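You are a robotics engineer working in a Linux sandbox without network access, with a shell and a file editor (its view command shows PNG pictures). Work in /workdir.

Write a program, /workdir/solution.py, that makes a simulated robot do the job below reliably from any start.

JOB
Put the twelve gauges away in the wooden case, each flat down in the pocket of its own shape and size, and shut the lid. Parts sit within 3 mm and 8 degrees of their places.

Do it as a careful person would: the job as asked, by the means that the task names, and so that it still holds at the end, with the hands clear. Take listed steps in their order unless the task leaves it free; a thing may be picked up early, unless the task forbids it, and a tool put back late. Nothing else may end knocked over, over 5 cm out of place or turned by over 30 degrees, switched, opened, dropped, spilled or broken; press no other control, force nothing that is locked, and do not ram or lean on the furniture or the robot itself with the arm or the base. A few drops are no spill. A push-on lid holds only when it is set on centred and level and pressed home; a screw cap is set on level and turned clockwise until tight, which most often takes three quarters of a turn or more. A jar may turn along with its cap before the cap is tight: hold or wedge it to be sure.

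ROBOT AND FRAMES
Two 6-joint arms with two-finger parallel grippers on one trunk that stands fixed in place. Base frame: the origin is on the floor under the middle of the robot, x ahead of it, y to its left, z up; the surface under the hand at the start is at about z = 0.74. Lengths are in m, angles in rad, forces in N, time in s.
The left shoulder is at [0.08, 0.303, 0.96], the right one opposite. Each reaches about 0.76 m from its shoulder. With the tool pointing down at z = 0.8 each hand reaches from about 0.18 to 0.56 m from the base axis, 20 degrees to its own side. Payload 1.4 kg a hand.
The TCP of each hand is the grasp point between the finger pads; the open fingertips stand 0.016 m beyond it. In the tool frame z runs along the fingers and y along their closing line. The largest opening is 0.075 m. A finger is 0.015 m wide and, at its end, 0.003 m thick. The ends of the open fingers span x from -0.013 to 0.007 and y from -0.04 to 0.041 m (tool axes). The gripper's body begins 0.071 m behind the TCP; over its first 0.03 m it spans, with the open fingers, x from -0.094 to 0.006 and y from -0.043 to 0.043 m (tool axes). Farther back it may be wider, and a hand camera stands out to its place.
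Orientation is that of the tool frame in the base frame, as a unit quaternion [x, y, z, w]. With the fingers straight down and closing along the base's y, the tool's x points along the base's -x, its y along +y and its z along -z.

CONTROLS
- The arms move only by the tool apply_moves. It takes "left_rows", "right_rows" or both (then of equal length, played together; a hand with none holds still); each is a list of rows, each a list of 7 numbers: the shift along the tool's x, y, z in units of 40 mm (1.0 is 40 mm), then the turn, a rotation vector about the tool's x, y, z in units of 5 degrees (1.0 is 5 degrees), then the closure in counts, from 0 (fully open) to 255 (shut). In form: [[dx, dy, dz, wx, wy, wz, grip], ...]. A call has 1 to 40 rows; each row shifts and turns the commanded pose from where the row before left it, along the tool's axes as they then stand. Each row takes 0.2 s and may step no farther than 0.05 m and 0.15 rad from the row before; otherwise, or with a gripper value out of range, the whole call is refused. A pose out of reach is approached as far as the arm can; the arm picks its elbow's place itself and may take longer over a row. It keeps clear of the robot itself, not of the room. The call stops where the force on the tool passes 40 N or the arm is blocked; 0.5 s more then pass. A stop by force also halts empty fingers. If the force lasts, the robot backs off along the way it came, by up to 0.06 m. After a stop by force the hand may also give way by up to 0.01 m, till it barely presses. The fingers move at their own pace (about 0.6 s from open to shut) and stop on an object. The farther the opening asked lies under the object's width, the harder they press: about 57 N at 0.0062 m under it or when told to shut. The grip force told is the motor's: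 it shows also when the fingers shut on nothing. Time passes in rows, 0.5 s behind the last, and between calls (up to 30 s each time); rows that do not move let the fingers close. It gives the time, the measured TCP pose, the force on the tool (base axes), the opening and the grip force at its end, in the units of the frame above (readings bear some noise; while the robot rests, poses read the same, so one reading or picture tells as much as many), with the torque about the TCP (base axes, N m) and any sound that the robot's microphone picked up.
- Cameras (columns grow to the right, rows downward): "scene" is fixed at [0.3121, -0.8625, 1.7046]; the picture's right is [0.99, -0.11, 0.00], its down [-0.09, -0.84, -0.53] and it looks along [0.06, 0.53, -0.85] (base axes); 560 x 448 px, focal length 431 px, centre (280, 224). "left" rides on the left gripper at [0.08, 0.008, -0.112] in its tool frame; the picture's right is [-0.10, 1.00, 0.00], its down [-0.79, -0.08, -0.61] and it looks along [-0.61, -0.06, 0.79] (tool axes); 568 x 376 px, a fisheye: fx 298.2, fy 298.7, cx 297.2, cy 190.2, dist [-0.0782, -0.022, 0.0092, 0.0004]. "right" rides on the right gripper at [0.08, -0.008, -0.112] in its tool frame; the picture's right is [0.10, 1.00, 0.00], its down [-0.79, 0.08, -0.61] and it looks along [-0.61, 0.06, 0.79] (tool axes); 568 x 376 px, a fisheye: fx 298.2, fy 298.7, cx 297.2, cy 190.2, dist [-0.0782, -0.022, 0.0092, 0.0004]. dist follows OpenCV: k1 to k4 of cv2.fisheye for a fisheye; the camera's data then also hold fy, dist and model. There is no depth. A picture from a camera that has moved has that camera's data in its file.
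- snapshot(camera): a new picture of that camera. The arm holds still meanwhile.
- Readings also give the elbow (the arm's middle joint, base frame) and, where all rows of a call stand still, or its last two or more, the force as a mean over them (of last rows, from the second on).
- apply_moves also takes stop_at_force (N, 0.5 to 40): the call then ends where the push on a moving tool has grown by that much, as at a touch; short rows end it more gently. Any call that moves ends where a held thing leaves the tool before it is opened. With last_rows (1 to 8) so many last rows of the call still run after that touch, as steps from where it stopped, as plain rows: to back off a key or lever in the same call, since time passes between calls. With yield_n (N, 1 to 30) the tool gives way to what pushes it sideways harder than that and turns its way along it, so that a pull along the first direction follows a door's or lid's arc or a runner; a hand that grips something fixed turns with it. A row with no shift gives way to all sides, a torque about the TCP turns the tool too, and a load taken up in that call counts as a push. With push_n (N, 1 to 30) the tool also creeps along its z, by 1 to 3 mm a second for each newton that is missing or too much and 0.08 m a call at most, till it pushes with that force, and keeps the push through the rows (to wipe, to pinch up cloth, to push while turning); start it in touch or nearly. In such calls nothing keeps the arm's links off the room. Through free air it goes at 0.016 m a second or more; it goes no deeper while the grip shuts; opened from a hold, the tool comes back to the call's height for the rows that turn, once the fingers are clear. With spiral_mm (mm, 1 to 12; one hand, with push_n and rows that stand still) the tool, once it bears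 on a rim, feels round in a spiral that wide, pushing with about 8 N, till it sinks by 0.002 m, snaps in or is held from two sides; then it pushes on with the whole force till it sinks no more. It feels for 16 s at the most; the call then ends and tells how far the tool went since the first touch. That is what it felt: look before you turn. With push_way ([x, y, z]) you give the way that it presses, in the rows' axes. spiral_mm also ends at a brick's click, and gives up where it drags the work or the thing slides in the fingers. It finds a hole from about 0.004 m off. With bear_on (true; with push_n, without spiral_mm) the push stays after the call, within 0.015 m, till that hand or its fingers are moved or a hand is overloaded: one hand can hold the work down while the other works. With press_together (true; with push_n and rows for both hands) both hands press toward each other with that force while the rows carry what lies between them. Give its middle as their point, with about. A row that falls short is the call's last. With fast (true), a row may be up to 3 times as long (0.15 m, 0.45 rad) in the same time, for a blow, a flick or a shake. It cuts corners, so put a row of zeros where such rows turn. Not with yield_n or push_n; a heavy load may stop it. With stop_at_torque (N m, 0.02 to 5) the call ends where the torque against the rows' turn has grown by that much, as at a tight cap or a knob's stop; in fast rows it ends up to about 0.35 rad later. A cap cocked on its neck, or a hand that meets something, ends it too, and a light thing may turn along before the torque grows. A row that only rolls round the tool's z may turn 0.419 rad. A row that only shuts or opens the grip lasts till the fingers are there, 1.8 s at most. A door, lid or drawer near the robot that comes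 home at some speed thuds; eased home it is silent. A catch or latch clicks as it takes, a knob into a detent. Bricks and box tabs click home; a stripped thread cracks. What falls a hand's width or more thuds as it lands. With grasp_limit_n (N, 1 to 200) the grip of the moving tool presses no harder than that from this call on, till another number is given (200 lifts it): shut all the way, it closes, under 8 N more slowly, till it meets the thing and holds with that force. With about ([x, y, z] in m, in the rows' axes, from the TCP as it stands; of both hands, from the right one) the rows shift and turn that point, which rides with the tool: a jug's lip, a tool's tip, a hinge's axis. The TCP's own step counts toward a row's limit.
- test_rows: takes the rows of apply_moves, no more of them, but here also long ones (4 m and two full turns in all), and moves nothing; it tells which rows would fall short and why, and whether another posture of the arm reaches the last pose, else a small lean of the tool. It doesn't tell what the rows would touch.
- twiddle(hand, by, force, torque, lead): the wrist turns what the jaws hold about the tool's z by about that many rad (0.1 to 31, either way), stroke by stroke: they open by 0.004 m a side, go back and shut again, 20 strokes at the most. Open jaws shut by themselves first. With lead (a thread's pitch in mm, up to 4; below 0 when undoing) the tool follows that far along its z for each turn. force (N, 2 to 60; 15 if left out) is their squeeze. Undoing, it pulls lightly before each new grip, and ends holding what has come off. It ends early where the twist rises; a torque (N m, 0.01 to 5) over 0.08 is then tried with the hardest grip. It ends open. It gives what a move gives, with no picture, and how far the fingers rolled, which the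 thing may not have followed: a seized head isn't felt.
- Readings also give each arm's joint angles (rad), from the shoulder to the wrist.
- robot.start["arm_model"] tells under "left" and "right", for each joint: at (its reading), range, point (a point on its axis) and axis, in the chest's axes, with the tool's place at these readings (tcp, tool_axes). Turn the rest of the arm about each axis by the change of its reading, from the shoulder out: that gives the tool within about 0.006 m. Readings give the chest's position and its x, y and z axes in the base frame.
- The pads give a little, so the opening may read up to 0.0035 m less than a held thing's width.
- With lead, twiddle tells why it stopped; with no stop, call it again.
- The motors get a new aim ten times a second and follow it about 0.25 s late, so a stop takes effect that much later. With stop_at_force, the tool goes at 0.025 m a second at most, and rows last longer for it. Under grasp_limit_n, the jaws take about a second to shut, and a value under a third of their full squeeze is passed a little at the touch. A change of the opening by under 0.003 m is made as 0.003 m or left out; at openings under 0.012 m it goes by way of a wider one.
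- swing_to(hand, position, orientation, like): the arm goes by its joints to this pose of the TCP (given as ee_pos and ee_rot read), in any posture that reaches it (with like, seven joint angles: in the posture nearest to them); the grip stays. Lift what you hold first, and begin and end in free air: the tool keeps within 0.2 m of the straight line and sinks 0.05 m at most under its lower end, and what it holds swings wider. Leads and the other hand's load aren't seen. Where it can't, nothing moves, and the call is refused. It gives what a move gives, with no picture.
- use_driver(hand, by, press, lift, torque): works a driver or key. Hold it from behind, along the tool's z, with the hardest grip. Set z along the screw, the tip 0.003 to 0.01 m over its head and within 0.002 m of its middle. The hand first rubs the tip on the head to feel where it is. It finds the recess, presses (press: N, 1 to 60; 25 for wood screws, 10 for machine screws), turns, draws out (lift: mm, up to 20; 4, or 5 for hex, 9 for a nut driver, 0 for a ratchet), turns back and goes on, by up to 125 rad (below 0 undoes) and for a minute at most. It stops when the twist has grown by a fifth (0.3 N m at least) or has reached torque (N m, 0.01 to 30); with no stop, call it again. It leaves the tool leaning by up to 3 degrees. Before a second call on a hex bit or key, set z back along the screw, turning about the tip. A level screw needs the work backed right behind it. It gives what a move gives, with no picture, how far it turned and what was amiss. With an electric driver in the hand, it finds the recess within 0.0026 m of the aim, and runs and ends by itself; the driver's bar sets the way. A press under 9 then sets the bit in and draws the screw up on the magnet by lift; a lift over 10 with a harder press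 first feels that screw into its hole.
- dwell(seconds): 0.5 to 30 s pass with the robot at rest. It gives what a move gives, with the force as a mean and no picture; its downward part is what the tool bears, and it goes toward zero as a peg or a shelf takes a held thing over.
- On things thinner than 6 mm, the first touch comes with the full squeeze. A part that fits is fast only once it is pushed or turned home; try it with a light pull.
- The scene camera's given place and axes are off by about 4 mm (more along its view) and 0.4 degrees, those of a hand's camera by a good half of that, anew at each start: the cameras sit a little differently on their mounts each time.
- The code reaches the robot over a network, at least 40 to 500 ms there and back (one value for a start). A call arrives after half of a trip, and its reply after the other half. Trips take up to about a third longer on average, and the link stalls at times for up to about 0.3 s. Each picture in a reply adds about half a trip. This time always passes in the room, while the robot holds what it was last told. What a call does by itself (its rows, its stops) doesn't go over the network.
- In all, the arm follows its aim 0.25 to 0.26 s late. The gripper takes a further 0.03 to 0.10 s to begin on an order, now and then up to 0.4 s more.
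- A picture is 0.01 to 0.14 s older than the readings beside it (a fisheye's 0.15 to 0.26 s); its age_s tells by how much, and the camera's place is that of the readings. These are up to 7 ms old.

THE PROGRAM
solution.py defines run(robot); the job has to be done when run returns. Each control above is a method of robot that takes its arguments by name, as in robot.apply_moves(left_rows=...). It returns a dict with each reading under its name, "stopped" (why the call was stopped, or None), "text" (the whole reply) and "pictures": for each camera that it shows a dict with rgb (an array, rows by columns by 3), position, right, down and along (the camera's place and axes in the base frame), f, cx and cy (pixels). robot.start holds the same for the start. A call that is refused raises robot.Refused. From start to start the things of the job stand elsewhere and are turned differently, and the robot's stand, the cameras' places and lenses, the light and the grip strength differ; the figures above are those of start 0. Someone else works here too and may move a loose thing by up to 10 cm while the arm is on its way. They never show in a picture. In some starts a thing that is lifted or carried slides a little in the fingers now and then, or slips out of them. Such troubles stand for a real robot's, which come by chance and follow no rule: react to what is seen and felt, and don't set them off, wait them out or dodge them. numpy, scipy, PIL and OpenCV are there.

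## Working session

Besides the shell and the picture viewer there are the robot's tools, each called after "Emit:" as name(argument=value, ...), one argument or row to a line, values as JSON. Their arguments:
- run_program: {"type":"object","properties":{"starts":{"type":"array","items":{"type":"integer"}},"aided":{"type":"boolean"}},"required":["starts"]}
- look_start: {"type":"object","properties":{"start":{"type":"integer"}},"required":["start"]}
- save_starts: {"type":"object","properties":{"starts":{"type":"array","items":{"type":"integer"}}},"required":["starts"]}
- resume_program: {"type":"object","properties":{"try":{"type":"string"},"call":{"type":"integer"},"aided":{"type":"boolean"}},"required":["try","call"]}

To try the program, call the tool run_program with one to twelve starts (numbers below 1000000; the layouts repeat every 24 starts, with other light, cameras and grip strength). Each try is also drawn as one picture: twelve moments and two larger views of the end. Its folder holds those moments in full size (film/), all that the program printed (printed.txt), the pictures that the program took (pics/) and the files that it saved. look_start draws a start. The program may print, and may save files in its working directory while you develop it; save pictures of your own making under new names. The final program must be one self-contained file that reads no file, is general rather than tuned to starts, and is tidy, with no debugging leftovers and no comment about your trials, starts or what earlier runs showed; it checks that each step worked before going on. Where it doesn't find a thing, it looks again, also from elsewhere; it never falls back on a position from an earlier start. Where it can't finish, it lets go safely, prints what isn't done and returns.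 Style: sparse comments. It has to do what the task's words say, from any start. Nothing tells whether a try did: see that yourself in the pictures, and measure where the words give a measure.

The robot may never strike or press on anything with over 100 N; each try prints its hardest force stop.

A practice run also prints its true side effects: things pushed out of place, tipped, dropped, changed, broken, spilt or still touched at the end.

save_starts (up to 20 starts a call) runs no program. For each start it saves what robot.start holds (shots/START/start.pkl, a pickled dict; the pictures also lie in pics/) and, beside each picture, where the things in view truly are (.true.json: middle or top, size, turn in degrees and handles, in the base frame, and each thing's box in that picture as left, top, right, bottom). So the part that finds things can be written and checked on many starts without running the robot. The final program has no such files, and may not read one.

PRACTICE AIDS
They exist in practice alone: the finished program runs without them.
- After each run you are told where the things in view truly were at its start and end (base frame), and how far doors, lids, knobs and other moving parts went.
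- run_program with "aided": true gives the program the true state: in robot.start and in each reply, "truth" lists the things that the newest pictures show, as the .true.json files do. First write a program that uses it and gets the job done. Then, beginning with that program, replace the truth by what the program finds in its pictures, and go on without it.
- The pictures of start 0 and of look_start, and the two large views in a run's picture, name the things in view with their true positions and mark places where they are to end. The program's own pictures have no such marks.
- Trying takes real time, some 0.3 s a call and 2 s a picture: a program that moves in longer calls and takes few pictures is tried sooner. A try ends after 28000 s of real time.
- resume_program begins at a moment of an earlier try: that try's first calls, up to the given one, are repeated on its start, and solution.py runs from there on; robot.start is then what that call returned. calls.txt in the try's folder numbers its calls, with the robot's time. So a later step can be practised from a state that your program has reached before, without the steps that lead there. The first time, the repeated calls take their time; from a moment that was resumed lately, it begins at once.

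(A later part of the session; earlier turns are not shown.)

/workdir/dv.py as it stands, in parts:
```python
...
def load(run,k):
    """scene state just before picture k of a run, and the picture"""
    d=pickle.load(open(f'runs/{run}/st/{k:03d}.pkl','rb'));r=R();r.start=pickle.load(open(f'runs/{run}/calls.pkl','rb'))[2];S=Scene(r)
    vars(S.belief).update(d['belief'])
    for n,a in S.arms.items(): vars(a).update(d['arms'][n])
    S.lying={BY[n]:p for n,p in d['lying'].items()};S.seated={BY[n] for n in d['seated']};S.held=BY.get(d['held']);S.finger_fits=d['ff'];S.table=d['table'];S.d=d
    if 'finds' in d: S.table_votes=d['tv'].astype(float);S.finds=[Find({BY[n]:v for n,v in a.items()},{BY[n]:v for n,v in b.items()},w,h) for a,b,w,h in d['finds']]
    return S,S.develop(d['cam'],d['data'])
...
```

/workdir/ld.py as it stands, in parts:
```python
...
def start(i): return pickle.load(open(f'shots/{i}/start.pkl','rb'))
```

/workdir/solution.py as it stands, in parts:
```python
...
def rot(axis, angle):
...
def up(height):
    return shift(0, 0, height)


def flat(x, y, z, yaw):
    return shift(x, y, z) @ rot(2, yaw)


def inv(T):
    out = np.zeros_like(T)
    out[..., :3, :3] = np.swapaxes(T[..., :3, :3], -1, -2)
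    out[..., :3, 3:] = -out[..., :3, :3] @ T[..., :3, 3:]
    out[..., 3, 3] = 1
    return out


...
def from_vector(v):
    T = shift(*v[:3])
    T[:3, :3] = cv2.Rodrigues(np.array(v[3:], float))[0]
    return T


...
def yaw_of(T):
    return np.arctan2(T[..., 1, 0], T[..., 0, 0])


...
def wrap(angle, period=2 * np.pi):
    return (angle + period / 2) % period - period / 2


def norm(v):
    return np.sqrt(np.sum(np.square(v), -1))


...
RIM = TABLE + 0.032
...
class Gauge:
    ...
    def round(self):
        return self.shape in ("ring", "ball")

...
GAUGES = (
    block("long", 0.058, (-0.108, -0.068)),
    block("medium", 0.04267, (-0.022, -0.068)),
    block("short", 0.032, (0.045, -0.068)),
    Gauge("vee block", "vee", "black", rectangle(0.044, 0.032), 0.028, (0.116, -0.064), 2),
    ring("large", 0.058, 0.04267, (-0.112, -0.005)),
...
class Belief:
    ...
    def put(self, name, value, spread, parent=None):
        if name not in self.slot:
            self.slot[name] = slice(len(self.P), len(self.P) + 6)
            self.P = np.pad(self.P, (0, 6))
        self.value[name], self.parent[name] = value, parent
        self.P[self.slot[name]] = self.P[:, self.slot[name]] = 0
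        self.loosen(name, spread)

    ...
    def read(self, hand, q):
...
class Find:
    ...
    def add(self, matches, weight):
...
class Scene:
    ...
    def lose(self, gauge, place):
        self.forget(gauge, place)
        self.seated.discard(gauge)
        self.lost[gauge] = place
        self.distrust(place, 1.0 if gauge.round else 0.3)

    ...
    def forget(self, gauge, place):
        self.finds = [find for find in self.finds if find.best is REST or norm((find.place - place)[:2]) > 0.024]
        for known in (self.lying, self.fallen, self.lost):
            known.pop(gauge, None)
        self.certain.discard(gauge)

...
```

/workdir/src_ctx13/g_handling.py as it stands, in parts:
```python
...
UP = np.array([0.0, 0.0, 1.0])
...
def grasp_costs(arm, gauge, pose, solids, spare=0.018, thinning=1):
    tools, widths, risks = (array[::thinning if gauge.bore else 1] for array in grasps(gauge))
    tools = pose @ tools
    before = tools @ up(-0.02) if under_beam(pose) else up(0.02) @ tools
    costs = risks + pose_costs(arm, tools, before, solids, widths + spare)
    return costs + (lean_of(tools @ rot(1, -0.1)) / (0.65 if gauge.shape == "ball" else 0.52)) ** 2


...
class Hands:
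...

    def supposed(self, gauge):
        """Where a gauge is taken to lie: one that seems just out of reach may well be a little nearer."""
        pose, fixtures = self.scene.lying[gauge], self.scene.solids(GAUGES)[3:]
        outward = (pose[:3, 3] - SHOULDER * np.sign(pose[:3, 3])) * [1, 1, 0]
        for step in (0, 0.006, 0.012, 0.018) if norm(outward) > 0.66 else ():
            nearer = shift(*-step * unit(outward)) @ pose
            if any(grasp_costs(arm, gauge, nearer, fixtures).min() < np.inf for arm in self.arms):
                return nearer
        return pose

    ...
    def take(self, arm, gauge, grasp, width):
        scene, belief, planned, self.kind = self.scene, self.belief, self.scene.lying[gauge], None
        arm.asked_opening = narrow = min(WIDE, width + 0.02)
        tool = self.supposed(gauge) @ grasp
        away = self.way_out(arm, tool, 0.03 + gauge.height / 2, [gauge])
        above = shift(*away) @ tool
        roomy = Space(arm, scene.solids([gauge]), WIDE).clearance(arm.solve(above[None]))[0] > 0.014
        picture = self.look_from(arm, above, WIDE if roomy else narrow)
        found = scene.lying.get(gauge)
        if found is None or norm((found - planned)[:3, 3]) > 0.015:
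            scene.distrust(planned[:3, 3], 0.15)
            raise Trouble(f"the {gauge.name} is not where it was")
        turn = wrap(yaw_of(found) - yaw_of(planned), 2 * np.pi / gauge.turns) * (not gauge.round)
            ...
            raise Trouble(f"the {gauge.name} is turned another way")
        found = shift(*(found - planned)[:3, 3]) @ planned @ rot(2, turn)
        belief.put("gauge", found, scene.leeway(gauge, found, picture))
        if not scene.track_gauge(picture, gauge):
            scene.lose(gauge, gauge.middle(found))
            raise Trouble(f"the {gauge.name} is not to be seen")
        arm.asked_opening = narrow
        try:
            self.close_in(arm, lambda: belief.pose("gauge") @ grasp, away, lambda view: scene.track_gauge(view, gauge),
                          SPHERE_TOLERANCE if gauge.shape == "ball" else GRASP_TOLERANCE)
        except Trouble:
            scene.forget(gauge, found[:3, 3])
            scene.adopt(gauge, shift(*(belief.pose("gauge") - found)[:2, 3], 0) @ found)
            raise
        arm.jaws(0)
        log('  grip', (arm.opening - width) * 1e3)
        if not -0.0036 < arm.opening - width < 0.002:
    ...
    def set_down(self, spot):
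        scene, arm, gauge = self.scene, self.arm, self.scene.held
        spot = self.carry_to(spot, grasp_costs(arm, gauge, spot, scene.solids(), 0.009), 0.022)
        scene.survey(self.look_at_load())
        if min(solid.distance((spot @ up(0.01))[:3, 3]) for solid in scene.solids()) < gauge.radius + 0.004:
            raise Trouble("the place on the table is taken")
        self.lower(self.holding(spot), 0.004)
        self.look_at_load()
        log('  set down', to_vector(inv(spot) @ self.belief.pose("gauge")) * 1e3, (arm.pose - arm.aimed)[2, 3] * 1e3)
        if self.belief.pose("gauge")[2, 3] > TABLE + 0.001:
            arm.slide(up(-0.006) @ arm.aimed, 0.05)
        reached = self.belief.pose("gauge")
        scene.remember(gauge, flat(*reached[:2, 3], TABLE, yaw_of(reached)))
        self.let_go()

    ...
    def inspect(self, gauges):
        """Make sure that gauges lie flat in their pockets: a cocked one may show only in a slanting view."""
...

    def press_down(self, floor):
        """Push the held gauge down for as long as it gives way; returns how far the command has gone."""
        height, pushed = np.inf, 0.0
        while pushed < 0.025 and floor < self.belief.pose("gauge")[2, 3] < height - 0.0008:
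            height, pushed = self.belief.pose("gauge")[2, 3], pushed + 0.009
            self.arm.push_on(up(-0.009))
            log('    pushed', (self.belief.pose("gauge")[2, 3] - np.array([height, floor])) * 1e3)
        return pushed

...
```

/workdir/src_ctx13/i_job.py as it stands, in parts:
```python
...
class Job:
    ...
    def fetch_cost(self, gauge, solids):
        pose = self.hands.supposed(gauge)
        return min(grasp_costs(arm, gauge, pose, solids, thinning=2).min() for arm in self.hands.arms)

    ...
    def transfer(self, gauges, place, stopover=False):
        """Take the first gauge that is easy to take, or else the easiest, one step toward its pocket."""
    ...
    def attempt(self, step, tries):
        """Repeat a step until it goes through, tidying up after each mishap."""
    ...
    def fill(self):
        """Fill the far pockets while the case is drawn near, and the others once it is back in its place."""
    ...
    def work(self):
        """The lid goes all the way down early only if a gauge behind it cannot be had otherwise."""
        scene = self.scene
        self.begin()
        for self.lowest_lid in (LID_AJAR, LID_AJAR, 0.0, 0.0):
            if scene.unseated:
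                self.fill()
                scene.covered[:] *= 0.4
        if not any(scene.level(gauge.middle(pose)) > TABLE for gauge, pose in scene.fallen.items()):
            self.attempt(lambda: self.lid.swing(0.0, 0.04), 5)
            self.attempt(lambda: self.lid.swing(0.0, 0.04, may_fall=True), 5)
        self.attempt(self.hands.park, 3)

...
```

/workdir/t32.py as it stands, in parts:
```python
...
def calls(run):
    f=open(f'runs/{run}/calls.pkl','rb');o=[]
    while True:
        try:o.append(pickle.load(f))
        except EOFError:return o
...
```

```bash
cd /workdir; cat > p35.py <<'E'
def sub(f,a,b):
    s=open(f).read(); assert s.count(a)==1,(a,s.count(a)); open(f,'w').write(s.replace(a,b))
g='src/g_handling.py'
sub(g,'''    def supposed(self, gauge):
''','''    def righting(self, gauge):
        """The turn toward level at which to grip a cocked gauge, if its lower side leaves no room for a finger."""
        pose, middle = self.scene.lying[gauge], up(gauge.height / 2)
        for share in (0, 0.5, 1) if 0.8 < pose[2, 2] < 0.995 else ():
            turn = middle @ from_vector(np.r_[0, 0, 0, share * np.cross(UP, pose[2, :3])]) @ inv(middle)
            solids = self.scene.solids([gauge])
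            if any(grasp_costs(arm, gauge, pose @ turn, solids).min() < np.inf for arm in self.arms):
                return turn
        return np.eye(4)

    def supposed(self, gauge):
''')
sub(g,"pose, fixtures = self.scene.lying[gauge], self.scene.solids(GAUGES)[3:]","pose, fixtures = self.scene.lying[gauge] @ self.righting(gauge), self.scene.solids(GAUGES)[3:]")
sub(g,"        tool = self.supposed(gauge) @ grasp\n","        tool, hold = self.supposed(gauge) @ grasp, self.righting(gauge) @ grasp\n")
sub(g,'lambda: belief.pose("gauge") @ grasp, away','lambda: belief.pose("gauge") @ hold, away')
sub(g,'''    def press_down(self, floor):
''','''    def review_fallen(self):
        """Judge afresh the dropped gauges that could not be taken: one may have landed in its own pocket."""
        scene = self.scene
        for gauge, pose in list(scene.fallen.items()):
            place = gauge.middle(pose)
            if norm(place - gauge.middle(scene.case @ gauge.seat)) < 0.02:
                scene.forget(gauge, place)
                scene.seated.add(gauge)
                self.inspect([gauge])
            else:
                scene.lose(gauge, place)

    def press_down(self, floor):
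''')
sub('src/i_job.py','''            if scene.unseated:
                self.fill()
''','''            if scene.unseated:
                self.attempt(self.hands.review_fallen, 3)
                self.fill()
''')
E
python3 p35.py && python3 final.py && python3 undef.py solution.py; diff solution_033.py solution.py | grep -c '^[<>]'
cat > t94.py <<'E'
import pickle,glob,numpy as np
from solution import *
st=pickle.load(open(sorted(glob.glob('shots/*/start.pkl'))[0],'rb'))
class R: start=st; Refused=RuntimeError
job=Job(R()); sc=job.scene
vee=[g for g in GAUGES if 'vee' in g.name][0]
case=flat(0.638,-0.336,RIM,np.radians(96))
for n in('case','room'): sc.belief.put(n,case,np.zeros(6))
sc.table=np.array([[0.25,-0.8],[0.85,-0.8],[0.85,0.3],[0.25,0.3]]); sc.covered[:]=1
sc.seated=set(GAUGES)-{vee}
for tilt in (0,-10,-16,-20,-28):
    pose=flat(0.689,-0.199,0.781,np.radians(96))@rot(1,np.radians(tilt))@up(-0.014); sc.lying={vee:pose}; sc.fallen={vee:pose}
    job.hands.pick=lambda *a:print(' pick',a[0].name,a[2]); job.hands.set_down=lambda s:print(' set down',s[:2,3]); job.hands.insert=lambda:print(' insert')
    print(tilt,np.degrees(np.arccos(job.hands.supposed(vee)[2,2].clip(0,1))).round(1),job.fetch_cost(vee,sc.solids([vee])).round(1),job.transfer([vee],case))
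job.hands.inspect=lambda g:print('inspect',[x.name for x in g][:2],len(g))
job.hands.review_fallen(); print(sc.unseated,sc.fallen,sc.lost)
job.hands.search_table=lambda:None; job.lid.swing=lambda *a,**k:print('lid',a)
job.fill(); print('fill ok with nothing left')
E
timeout 60 python3 t94.py
python3 - <<'E'
import glob,os,subprocess,collections
r=collections.defaultdict(list)
for f in glob.glob('/workdir/runs/*/film.png'):
    d=os.path.dirname(f);b=lambda p:int(subprocess.check_output(['stat','-c','%W',p]))
    n=sum(1 for _ in open(d+'/calls.txt')) if os.path.exists(d+'/calls.txt') else 0
    r[os.path.basename(d)[:3]].append((b(f),n))
prev=None
for k in sorted(r):
    t=[a for a,_ in r[k]]
    if prev: print(k,len(t),'first %.0f last %.0f min after previous run'%((min(t)-prev)/60,(max(t)-prev)/60),'calls',sum(n for _,n in r[k]),max(n for _,n in r[k]))
    prev=max(t)
E
```

```text
unused {'TO_FELT', 'run'}
2751 lines; long: []
29
 pick right 69
 set down [0.46 0.08]
0 0.0 2.5 True
 pick right 68
 set down [ 0.38 -0.04]
-10 10.0 3.2 True
 pick right 68
 set down [0.32 0.04]
-16 16.0 4.9 True
 pick right 68
 set down [0.34 0.02]
-20 10.2 3.2 True
 pick right 68
 set down [0.46 0.02]
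-28 14.6 4.3 True
inspect ['vee block'] 1
[] {} {}
lid (np.float64(1.9547687622336491), 0.1)
inspect ['long gauge block', 'medium gauge block'] 12
fill ok with nothing left
005 6 first 5 last 8 min after previous run calls 817 149
006 2 first 13 last 14 min after previous run calls 62 48
007 2 first 2 last 3 min after previous run calls 65 48
008 3 first 15 last 16 min after previous run calls 81 37
009 1 first 13 last 13 min after previous run calls 194 194
010 1 first 11 last 11 min after previous run calls 156 156
011 4 first 16 last 22 min after previous run calls 708 198
012 2 first 35 last 65 min after previous run calls 1201 778
013 1 first 12 last 12 min after previous run calls 24 24
014 6 first 42 last 50 min after previous run calls 3517 657
015 8 first 50 last 64 min after previous run calls 5408 835
016 10 first 22 last 64 min after previous run calls 5051 839
017 12 first 26 last 37 min after previous run calls 5719 580
018 12 first 44 last 63 min after previous run calls 6446 826
019 12 first 32 last 58 min after previous run calls 6690 741
020 12 first 34 last 54 min after previous run calls 6162 695
022 12 first 30 last 75 min after previous run calls 6577 788
023 12 first 36 last 54 min after previous run calls 7144 710
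024 12 first 51 last 73 min after previous run calls 6776 746
025 12 first 57 last 74 min after previous run calls 6368 729
026 12 first 29 last 46 min after previous run calls 5832 673
027 12 first 31 last 52 min after previous run calls 6583 764
028 11 first 85 last 101 min after previous run calls 6073 801
029 12 first 49 last 66 min after previous run calls 6760 674
030 12 first 34 last 59 min after previous run calls 5669 675
031 8 first 49 last 68 min after previous run calls 5360 778
032 12 first 28 last 42 min after previous run calls 6611 679
033 11 first 28 last 45 min after previous run calls 5386 650
034 12 first 29 last 49 min after previous run calls 6445 802
```

```bash
cd /workdir; cp solution.py solution_035.py; grep -n "TO_FELT" solution.py
```

```text
619:ANY, TO_LIGHT, TO_FELT = np.array([[0, 0, 0], [0.4, 0.4, 0.4], [1, -0.7, 0]])
672:    [loop(pocket_outline(gauge), INSERT, 0.008, TO_FELT) for gauge in GAUGES]
673:    + [loop(polygon(gauge.bore - 0.0027, 14)[::-1] + gauge.pocket, INSERT, 0.008, TO_FELT)
```

Emit:
run_program(
  starts=[360,361,362,363,364,365],
)

```text
start 360: the program ran to its end; ended at 1150 s after 535 calls; force stops 0; side effects: none; picture: runs/035_start360/film.png
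truly, at the start (base frame, m): gauge case middle [0.394, -0.386, 0.756], turned 162.0 degrees; long gauge block middle [0.415, -0.064, 0.752], turned -124.0 degrees; medium gauge block middle [0.12, -0.607, 0.752], turned 128.0 degrees; short gauge block middle [0.56, 0.006, 0.752], turned -168.0 degrees; vee block middle [0.108, -0.5, 0.754], turned -165.0 degrees; large ring gauge middle [0.198, -0.547, 0.752], turned -127.0 degrees; medium ring gauge middle [0.524, -0.091, 0.752], turned -133.0 degrees; small ring gauge middle [0.245, -0.63, 0.752], turned -146.0 degrees; hexagon gauge middle [0.48, -0.003, 0.752], turned 150.0 degrees; angle gauge middle [0.309, -0.696, 0.752], turned -56.0 degrees; large master sphere middle [0.708, -0.003, 0.761], turned -1.0 degrees; medium master sphere middle [0.51, -0.138, 0.757], turned -14.0 degrees; small master sphere middle [0.738, -0.181, 0.754], turned -3.0 degrees; gauge case lid middle [0.34, -0.548, 0.863], turned to 112.0 degrees (shut 0.0, open 112.0)
truly, at the end (base frame, m): gauge case middle [0.394, -0.386, 0.756], turned 162.0 degrees; long gauge block middle [0.518, -0.355, 0.772], turned -19.0 degrees; medium gauge block middle [0.436, -0.328, 0.772], turned 162.0 degrees; short gauge block middle [0.373, -0.307, 0.772], turned 162.0 degrees; vee block middle [0.304, -0.289, 0.774], turned -18.0 degrees; large ring gauge middle [0.503, -0.416, 0.772], turned -11.0 degrees; medium ring gauge middle [0.42, -0.389, 0.772], turned 89.0 degrees; small ring gauge middle [0.352, -0.366, 0.772], turned -120.0 degrees; hexagon gauge middle [0.283, -0.349, 0.772], turned -139.0 degrees; angle gauge middle [0.263, -0.411, 0.772], turned 162.0 degrees; large master sphere middle [0.478, -0.484, 0.78], turned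 1.0 degrees; medium master sphere middle [0.406, -0.461, 0.778], turned -28.0 degrees; small master sphere middle [0.339, -0.44, 0.776], turned -100.0 degrees; gauge case lid middle [0.394, -0.385, 0.798], turned to -0.0 degrees (shut 0.0, open 112.0)
truly, parts that move: gauge case lid turns from 0 (shut) to 112 (open) degrees: 112 at the start, -0 to 112 on the way, -0 at the end
All twelve gauges are in their pockets and the lid is shut.

start 361: the program ran to its end; ended at 988 s after 437 calls; force stops 0; side effects: none; picture: runs/035_start361/film.png
truly, at the start (base frame, m): gauge case middle [0.462, 0.073, 0.756], turned -90.0 degrees; long gauge block middle [0.311, 0.181, 0.752], turned 41.0 degrees; medium gauge block middle [0.563, -0.139, 0.752], turned -25.0 degrees; short gauge block middle [0.509, 0.52, 0.752], turned 86.0 degrees; vee block middle [0.389, -0.206, 0.754], turned -105.0 degrees; large ring gauge middle [0.455, -0.334, 0.752], turned -34.0 degrees; medium ring gauge middle [0.372, 0.332, 0.752], turned -133.0 degrees; small ring gauge middle [0.364, -0.376, 0.752], turned -15.0 degrees; hexagon gauge middle [0.507, 0.286, 0.752], turned -163.0 degrees; angle gauge middle [0.33, -0.161, 0.752], turned -67.0 degrees; large master sphere middle [0.345, 0.479, 0.761], turned -143.0 degrees; medium master sphere middle [0.657, 0.231, 0.766], turned -83.0 degrees; small master sphere middle [0.487, 0.37, 0.754], turned 88.0 degrees
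truly, at the end (base frame, m): gauge case middle [0.462, 0.073, 0.756], turned -90.0 degrees; long gauge block middle [0.395, 0.182, 0.772], turned -90.0 degrees; medium gauge block middle [0.395, 0.096, 0.772], turned -90.0 degrees; short gauge block middle [0.394, 0.029, 0.772], turned 90.0 degrees; vee block middle [0.397, -0.043, 0.774], turned -91.0 degrees; large ring gauge middle [0.459, 0.185, 0.772], turned 101.0 degrees; medium ring gauge middle [0.457, 0.099, 0.772], turned 137.0 degrees; small ring gauge middle [0.456, 0.027, 0.772], turned -61.0 degrees; hexagon gauge middle [0.461, -0.043, 0.772], turned -151.0 degrees; angle gauge middle [0.528, -0.043, 0.772], turned -90.0 degrees; large master sphere middle [0.529, 0.184, 0.78], turned 82.0 degrees; medium master sphere middle [0.529, 0.109, 0.778], turned -177.0 degrees; small master sphere middle [0.531, 0.036, 0.776], turned -33.0 degrees; gauge case lid middle [0.461, 0.073, 0.798], turned to -0.0 degrees (shut 0.0, open 112.0)
truly, parts that move: gauge case lid turns from 0 (shut) to 112 (open) degrees: 112 at the start, -0 to 112 on the way, -0 at the end
Trying again: the long gauge block is not where it was
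All twelve gauges are in their pockets and the lid is shut.

start 362: the program ran to its end; ended at 1438 s after 644 calls; force stops 0; side effects: none; picture: runs/035_start362/film.png
truly, at the start (base frame, m): gauge case middle [0.575, -0.075, 0.756], turned -171.0 degrees; long gauge block middle [0.326, -0.007, 0.752], turned 119.0 degrees; medium gauge block middle [0.394, -0.381, 0.752], turned 61.0 degrees; short gauge block middle [0.365, 0.097, 0.752], turned 157.0 degrees; vee block middle [0.365, -0.259, 0.754], turned -147.0 degrees; large ring gauge middle [0.483, -0.266, 0.752], turned -101.0 degrees; medium ring gauge middle [0.314, 0.315, 0.752], turned 52.0 degrees; small ring gauge middle [0.451, -0.557, 0.752], turned 95.0 degrees; hexagon gauge middle [0.278, 0.212, 0.752], turned 106.0 degrees; angle gauge middle [0.324, -0.09, 0.752], turned 75.0 degrees; large master sphere middle [0.558, 0.322, 0.761], turned 140.0 degrees; medium master sphere middle [0.42, 0.376, 0.757], turned 36.0 degrees; small master sphere middle [0.665, 0.114, 0.754], turned 130.0 degrees; sphere rest middle [0.48, 0.216, 0.746], turned -90.0 degrees; gauge case lid middle [0.6, -0.244, 0.863], turned to 112.0 degrees (shut 0.0, open 112.0)
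truly, at the end (base frame, m): gauge case middle [0.571, -0.067, 0.756], turned -172.0 degrees; long gauge block middle [0.668, 0.016, 0.772], turned 8.0 degrees; medium gauge block middle [0.583, 0.004, 0.772], turned 8.0 degrees; short gauge block middle [0.517, -0.006, 0.772], turned -172.0 degrees; vee block middle [0.446, -0.02, 0.774], turned 8.0 degrees; large ring gauge middle [0.68, -0.046, 0.772], turned -156.0 degrees; medium ring gauge middle [0.596, -0.058, 0.772], turned -29.0 degrees; small ring gauge middle [0.525, -0.068, 0.772], turned 179.0 degrees; hexagon gauge middle [0.456, -0.084, 0.772], turned -112.0 degrees; angle gauge middle [0.465, -0.149, 0.772], turned -172.0 degrees; large master sphere middle [0.691, -0.12, 0.78], turned 78.0 degrees; medium master sphere middle [0.616, -0.129, 0.778], turned 0.0 degrees; small master sphere middle [0.544, -0.14, 0.776], turned 122.0 degrees; sphere rest middle [0.48, 0.216, 0.746], turned -90.0 degrees
truly, parts that move: gauge case lid turns from 0 (shut) to 112 (open) degrees: 112 at the start, -0 to 112 on the way, -0 at the end
Trying again: the large ring gauge is not where it was
Trying again: the case has not come any nearer to its goal
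All twelve gauges are in their pockets and the lid is shut.

start 363: the program ran to its end; ended at 1410 s after 575 calls; force stops 0; side effects: none; picture: runs/035_start363/film.png
truly, at the start (base frame, m): gauge case middle [0.352, -0.049, 0.756], turned -89.0 degrees; long gauge block middle [0.59, 0.149, 0.752], turned 25.0 degrees; medium gauge block middle [0.37, -0.3, 0.752], turned 118.0 degrees; short gauge block middle [0.404, 0.297, 0.752], turned -103.0 degrees; vee block middle [0.232, -0.315, 0.754], turned -23.0 degrees; large ring gauge middle [0.307, -0.45, 0.752], turned 23.0 degrees; medium ring gauge middle [0.245, 0.419, 0.752], turned -122.0 degrees; small ring gauge middle [0.405, -0.392, 0.752], turned 177.0 degrees; hexagon gauge middle [0.255, 0.233, 0.752], turned -79.0 degrees; angle gauge middle [0.533, -0.154, 0.752], turned -163.0 degrees; large master sphere middle [0.401, 0.207, 0.761], turned 21.0 degrees; medium master sphere middle [0.521, 0.08, 0.757], turned 104.0 degrees; small master sphere middle [0.522, 0.15, 0.754], turned 57.0 degrees; sphere rest middle [0.48, 0.266, 0.746], turned -90.0 degrees; gauge case lid middle [0.523, -0.047, 0.863], turned to 112.0 degrees (shut 0.0, open 112.0)
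truly, at the end (base frame, m): gauge case middle [0.352, -0.049, 0.756], turned -89.0 degrees; long gauge block middle [0.283, 0.059, 0.772], turned 90.0 degrees; medium gauge block middle [0.284, -0.027, 0.772], turned -89.0 degrees; short gauge block middle [0.285, -0.095, 0.772], turned -89.0 degrees; vee block middle [0.29, -0.165, 0.774], turned 91.0 degrees; large ring gauge middle [0.346, 0.063, 0.772], turned 174.0 degrees; medium ring gauge middle [0.347, -0.023, 0.772], turned 88.0 degrees; small ring gauge middle [0.348, -0.095, 0.772], turned -107.0 degrees; hexagon gauge middle [0.354, -0.164, 0.772], turned 151.0 degrees; angle gauge middle [0.42, -0.164, 0.772], turned -89.0 degrees; large master sphere middle [0.418, 0.065, 0.78], turned -83.0 degrees; medium master sphere middle [0.421, -0.013, 0.778], turned -44.0 degrees; small master sphere middle [0.421, -0.085, 0.776], turned -73.0 degrees; sphere rest middle [0.48, 0.266, 0.746], turned -90.0 degrees; gauge case lid middle [0.352, -0.049, 0.798], turned to -0.0 degrees (shut 0.0, open 112.0)
truly, parts that move: gauge case lid turns from 0 (shut) to 112 (open) degrees: 112 at the start, -0 to 112 on the way, -0 at the end
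Trying again: the hand does not get to its place
Trying again: the long gauge block does not go into its pocket
Trying again: the long gauge block is not where it was
All twelve gauges are in their pockets and the lid is shut.

start 364: the program ran to its end; ended at 1642 s after 674 calls; force stops 0; side effects: none; picture: runs/035_start364/film.png
truly, at the start (base frame, m): gauge case middle [0.547, -0.07, 0.756], turned 177.0 degrees; long gauge block middle [0.364, 0.267, 0.752], turned -45.0 degrees; medium gauge block middle [0.319, -0.096, 0.752], turned 10.0 degrees; short gauge block middle [0.469, 0.221, 0.752], turned -94.0 degrees; vee block middle [0.371, -0.353, 0.754], turned 35.0 degrees; large ring gauge middle [0.67, -0.278, 0.752], turned -140.0 degrees; medium ring gauge middle [0.316, 0.178, 0.752], turned -27.0 degrees; small ring gauge middle [0.461, -0.291, 0.752], turned -172.0 degrees; hexagon gauge middle [0.574, 0.19, 0.752], turned 164.0 degrees; angle gauge middle [0.549, -0.347, 0.752], turned -133.0 degrees; large master sphere middle [0.657, 0.148, 0.761], turned 65.0 degrees; medium master sphere middle [0.418, 0.45, 0.757], turned 179.0 degrees; small master sphere middle [0.423, 0.16, 0.754], turned -37.0 degrees; sphere rest middle [0.58, 0.316, 0.746], turned -90.0 degrees; gauge case lid middle [0.538, -0.241, 0.863], turned to 112.0 degrees (shut 0.0, open 112.0)
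truly, at the end (base frame, m): gauge case middle [0.544, -0.072, 0.756], turned 177.0 degrees; long gauge block middle [0.654, -0.009, 0.772], turned 177.0 degrees; medium gauge block middle [0.569, -0.005, 0.772], turned -3.0 degrees; short gauge block middle [0.502, -0.002, 0.772], turned -3.0 degrees; vee block middle [0.43, -0.003, 0.774], turned 177.0 degrees; large ring gauge middle [0.656, -0.072, 0.772], turned -138.0 degrees; medium ring gauge middle [0.57, -0.068, 0.772], turned -75.0 degrees; small ring gauge middle [0.497, -0.065, 0.772], turned -25.0 degrees; hexagon gauge middle [0.428, -0.066, 0.772], turned 117.0 degrees; angle gauge middle [0.424, -0.132, 0.772], turned 177.0 degrees; large master sphere middle [0.653, -0.146, 0.78], turned 34.0 degrees; medium master sphere middle [0.577, -0.142, 0.778], turned 105.0 degrees; small master sphere middle [0.505, -0.138, 0.776], turned 19.0 degrees; sphere rest middle [0.58, 0.316, 0.746], turned -90.0 degrees
truly, parts that move: gauge case lid turns from 0 (shut) to 112 (open) degrees: 112 at the start, -0 to 112 on the way, -0 at the end
Trying again: the large ring gauge is not to be seen
Trying again: the case has not come any nearer to its goal
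All twelve gauges are in their pockets and the lid is shut.

start 365: the program ran to its end; ended at 1097 s after 461 calls; force stops 0; side effects: none; picture: runs/035_start365/film.png
truly, at the start (base frame, m): gauge case middle [0.569, 0.0, 0.756], turned -8.0 degrees; long gauge block middle [0.27, 0.262, 0.752], turned 102.0 degrees; medium gauge block middle [0.317, -0.305, 0.752], turned 84.0 degrees; short gauge block middle [0.375, 0.336, 0.752], turned 43.0 degrees; vee block middle [0.309, 0.048, 0.754], turned 21.0 degrees; large ring gauge middle [0.516, -0.223, 0.752], turned -56.0 degrees; medium ring gauge middle [0.308, 0.437, 0.752], turned -41.0 degrees; small ring gauge middle [0.539, -0.303, 0.752], turned 117.0 degrees; hexagon gauge middle [0.399, 0.194, 0.752], turned -93.0 degrees; angle gauge middle [0.292, -0.07, 0.752], turned 49.0 degrees; large master sphere middle [0.657, 0.24, 0.773], turned 123.0 degrees; medium master sphere middle [0.538, 0.424, 0.757], turned 91.0 degrees; small master sphere middle [0.551, 0.335, 0.754], turned 40.0 degrees; gauge case lid middle [0.594, 0.169, 0.863], turned to 112.0 degrees (shut 0.0, open 112.0); sphere rest middle [0.637, 0.236, 0.746], turned -82.0 degrees
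truly, at the end (base frame, m): gauge case middle [0.569, 0.0, 0.756], turned -8.0 degrees; long gauge block middle [0.452, -0.051, 0.772], turned 171.0 degrees; medium gauge block middle [0.537, -0.064, 0.772], turned -9.0 degrees; short gauge block middle [0.604, -0.074, 0.772], turned 172.0 degrees; vee block middle [0.675, -0.08, 0.774], turned -8.0 degrees; large ring gauge middle [0.457, 0.012, 0.772], turned -48.0 degrees; medium ring gauge middle [0.543, -0.002, 0.772], turned -110.0 degrees; small ring gauge middle [0.614, -0.011, 0.772], turned 138.0 degrees; hexagon gauge middle [0.684, -0.017, 0.772], turned -68.0 degrees; angle gauge middle [0.693, 0.048, 0.772], turned -8.0 degrees; large master sphere middle [0.468, 0.084, 0.78], turned 34.0 degrees; medium master sphere middle [0.543, 0.074, 0.778], turned -67.0 degrees; small master sphere middle [0.616, 0.062, 0.776], turned -102.0 degrees
truly, parts that move: gauge case lid turns from 0 (shut) to 112 (open) degrees: 112 at the start, -0 to 112 on the way, -0 at the end
All twelve gauges are in their pockets and the lid is shut.
```

```bash
cd /workdir; cmp solution.py solution_035.py && echo same; cat > m035.py <<'E'
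import numpy as np
from solution import *
names="long gauge block,medium gauge block,short gauge block,vee block,large ring gauge,medium ring gauge,small ring gauge,hexagon gauge,angle gauge,large master sphere,medium master sphere,small master sphere".split(',')
D={360:"394 -386 162 518 -355 -19 436 -328 162 373 -307 162 304 -289 -18 503 -416 0 420 -389 0 352 -366 0 283 -349 -139 263 -411 162 478 -484 0 406 -461 0 339 -440 0",
361:"462 73 -90 395 182 -90 395 96 -90 394 29 90 397 -43 -91 459 185 0 457 99 0 456 27 0 461 -43 -151 528 -43 -90 529 184 0 529 109 0 531 36 0",
362:"571 -67 -172 668 16 8 583 4 8 517 -6 -172 446 -20 8 680 -46 0 596 -58 0 525 -68 0 456 -84 -112 465 -149 -172 691 -120 0 616 -129 0 544 -140 0",
363:"352 -49 -89 283 59 90 284 -27 -89 285 -95 -89 290 -165 91 346 63 0 347 -23 0 348 -95 0 354 -164 151 420 -164 -89 418 65 0 421 -13 0 421 -85 0",
364:"544 -72 177 654 -9 177 569 -5 -3 502 -2 -3 430 -3 177 656 -72 0 570 -68 0 497 -65 0 428 -66 117 424 -132 177 653 -146 0 577 -142 0 505 -138 0",
365:"569 0 -8 452 -51 171 537 -64 -9 604 -74 172 675 -80 -8 457 12 0 543 -2 0 614 -11 0 684 -17 -68 693 48 -8 468 84 0 543 74 0 616 62 0"}
G={g.name:g for g in GAUGES}
for s,t in D.items():
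    v=np.array(t.split(),float).reshape(-1,3);P=[flat(x/1e3,y/1e3,0,np.radians(a)) for x,y,a in v]
    o=[(G[n],inv(P[0]@G[n].seat)@p) for n,p in zip(names,P[1:])]
    print(s,'max mm %.1f'%max(norm(m[:2,3])*1e3 for g,m in o),'max deg %.1f'%max(abs(np.degrees(wrap(yaw_of(m),2*np.pi/g.turns))) for g,m in o if not g.round))
E
python3 m035.py
```

```text
same
360 max mm 2.0 max deg 1.0
361 max mm 2.0 max deg 1.0
362 max mm 1.3 max deg 0.0
363 max mm 2.0 max deg 1.0
364 max mm 1.8 max deg 0.0
365 max mm 1.9 max deg 1.0
```

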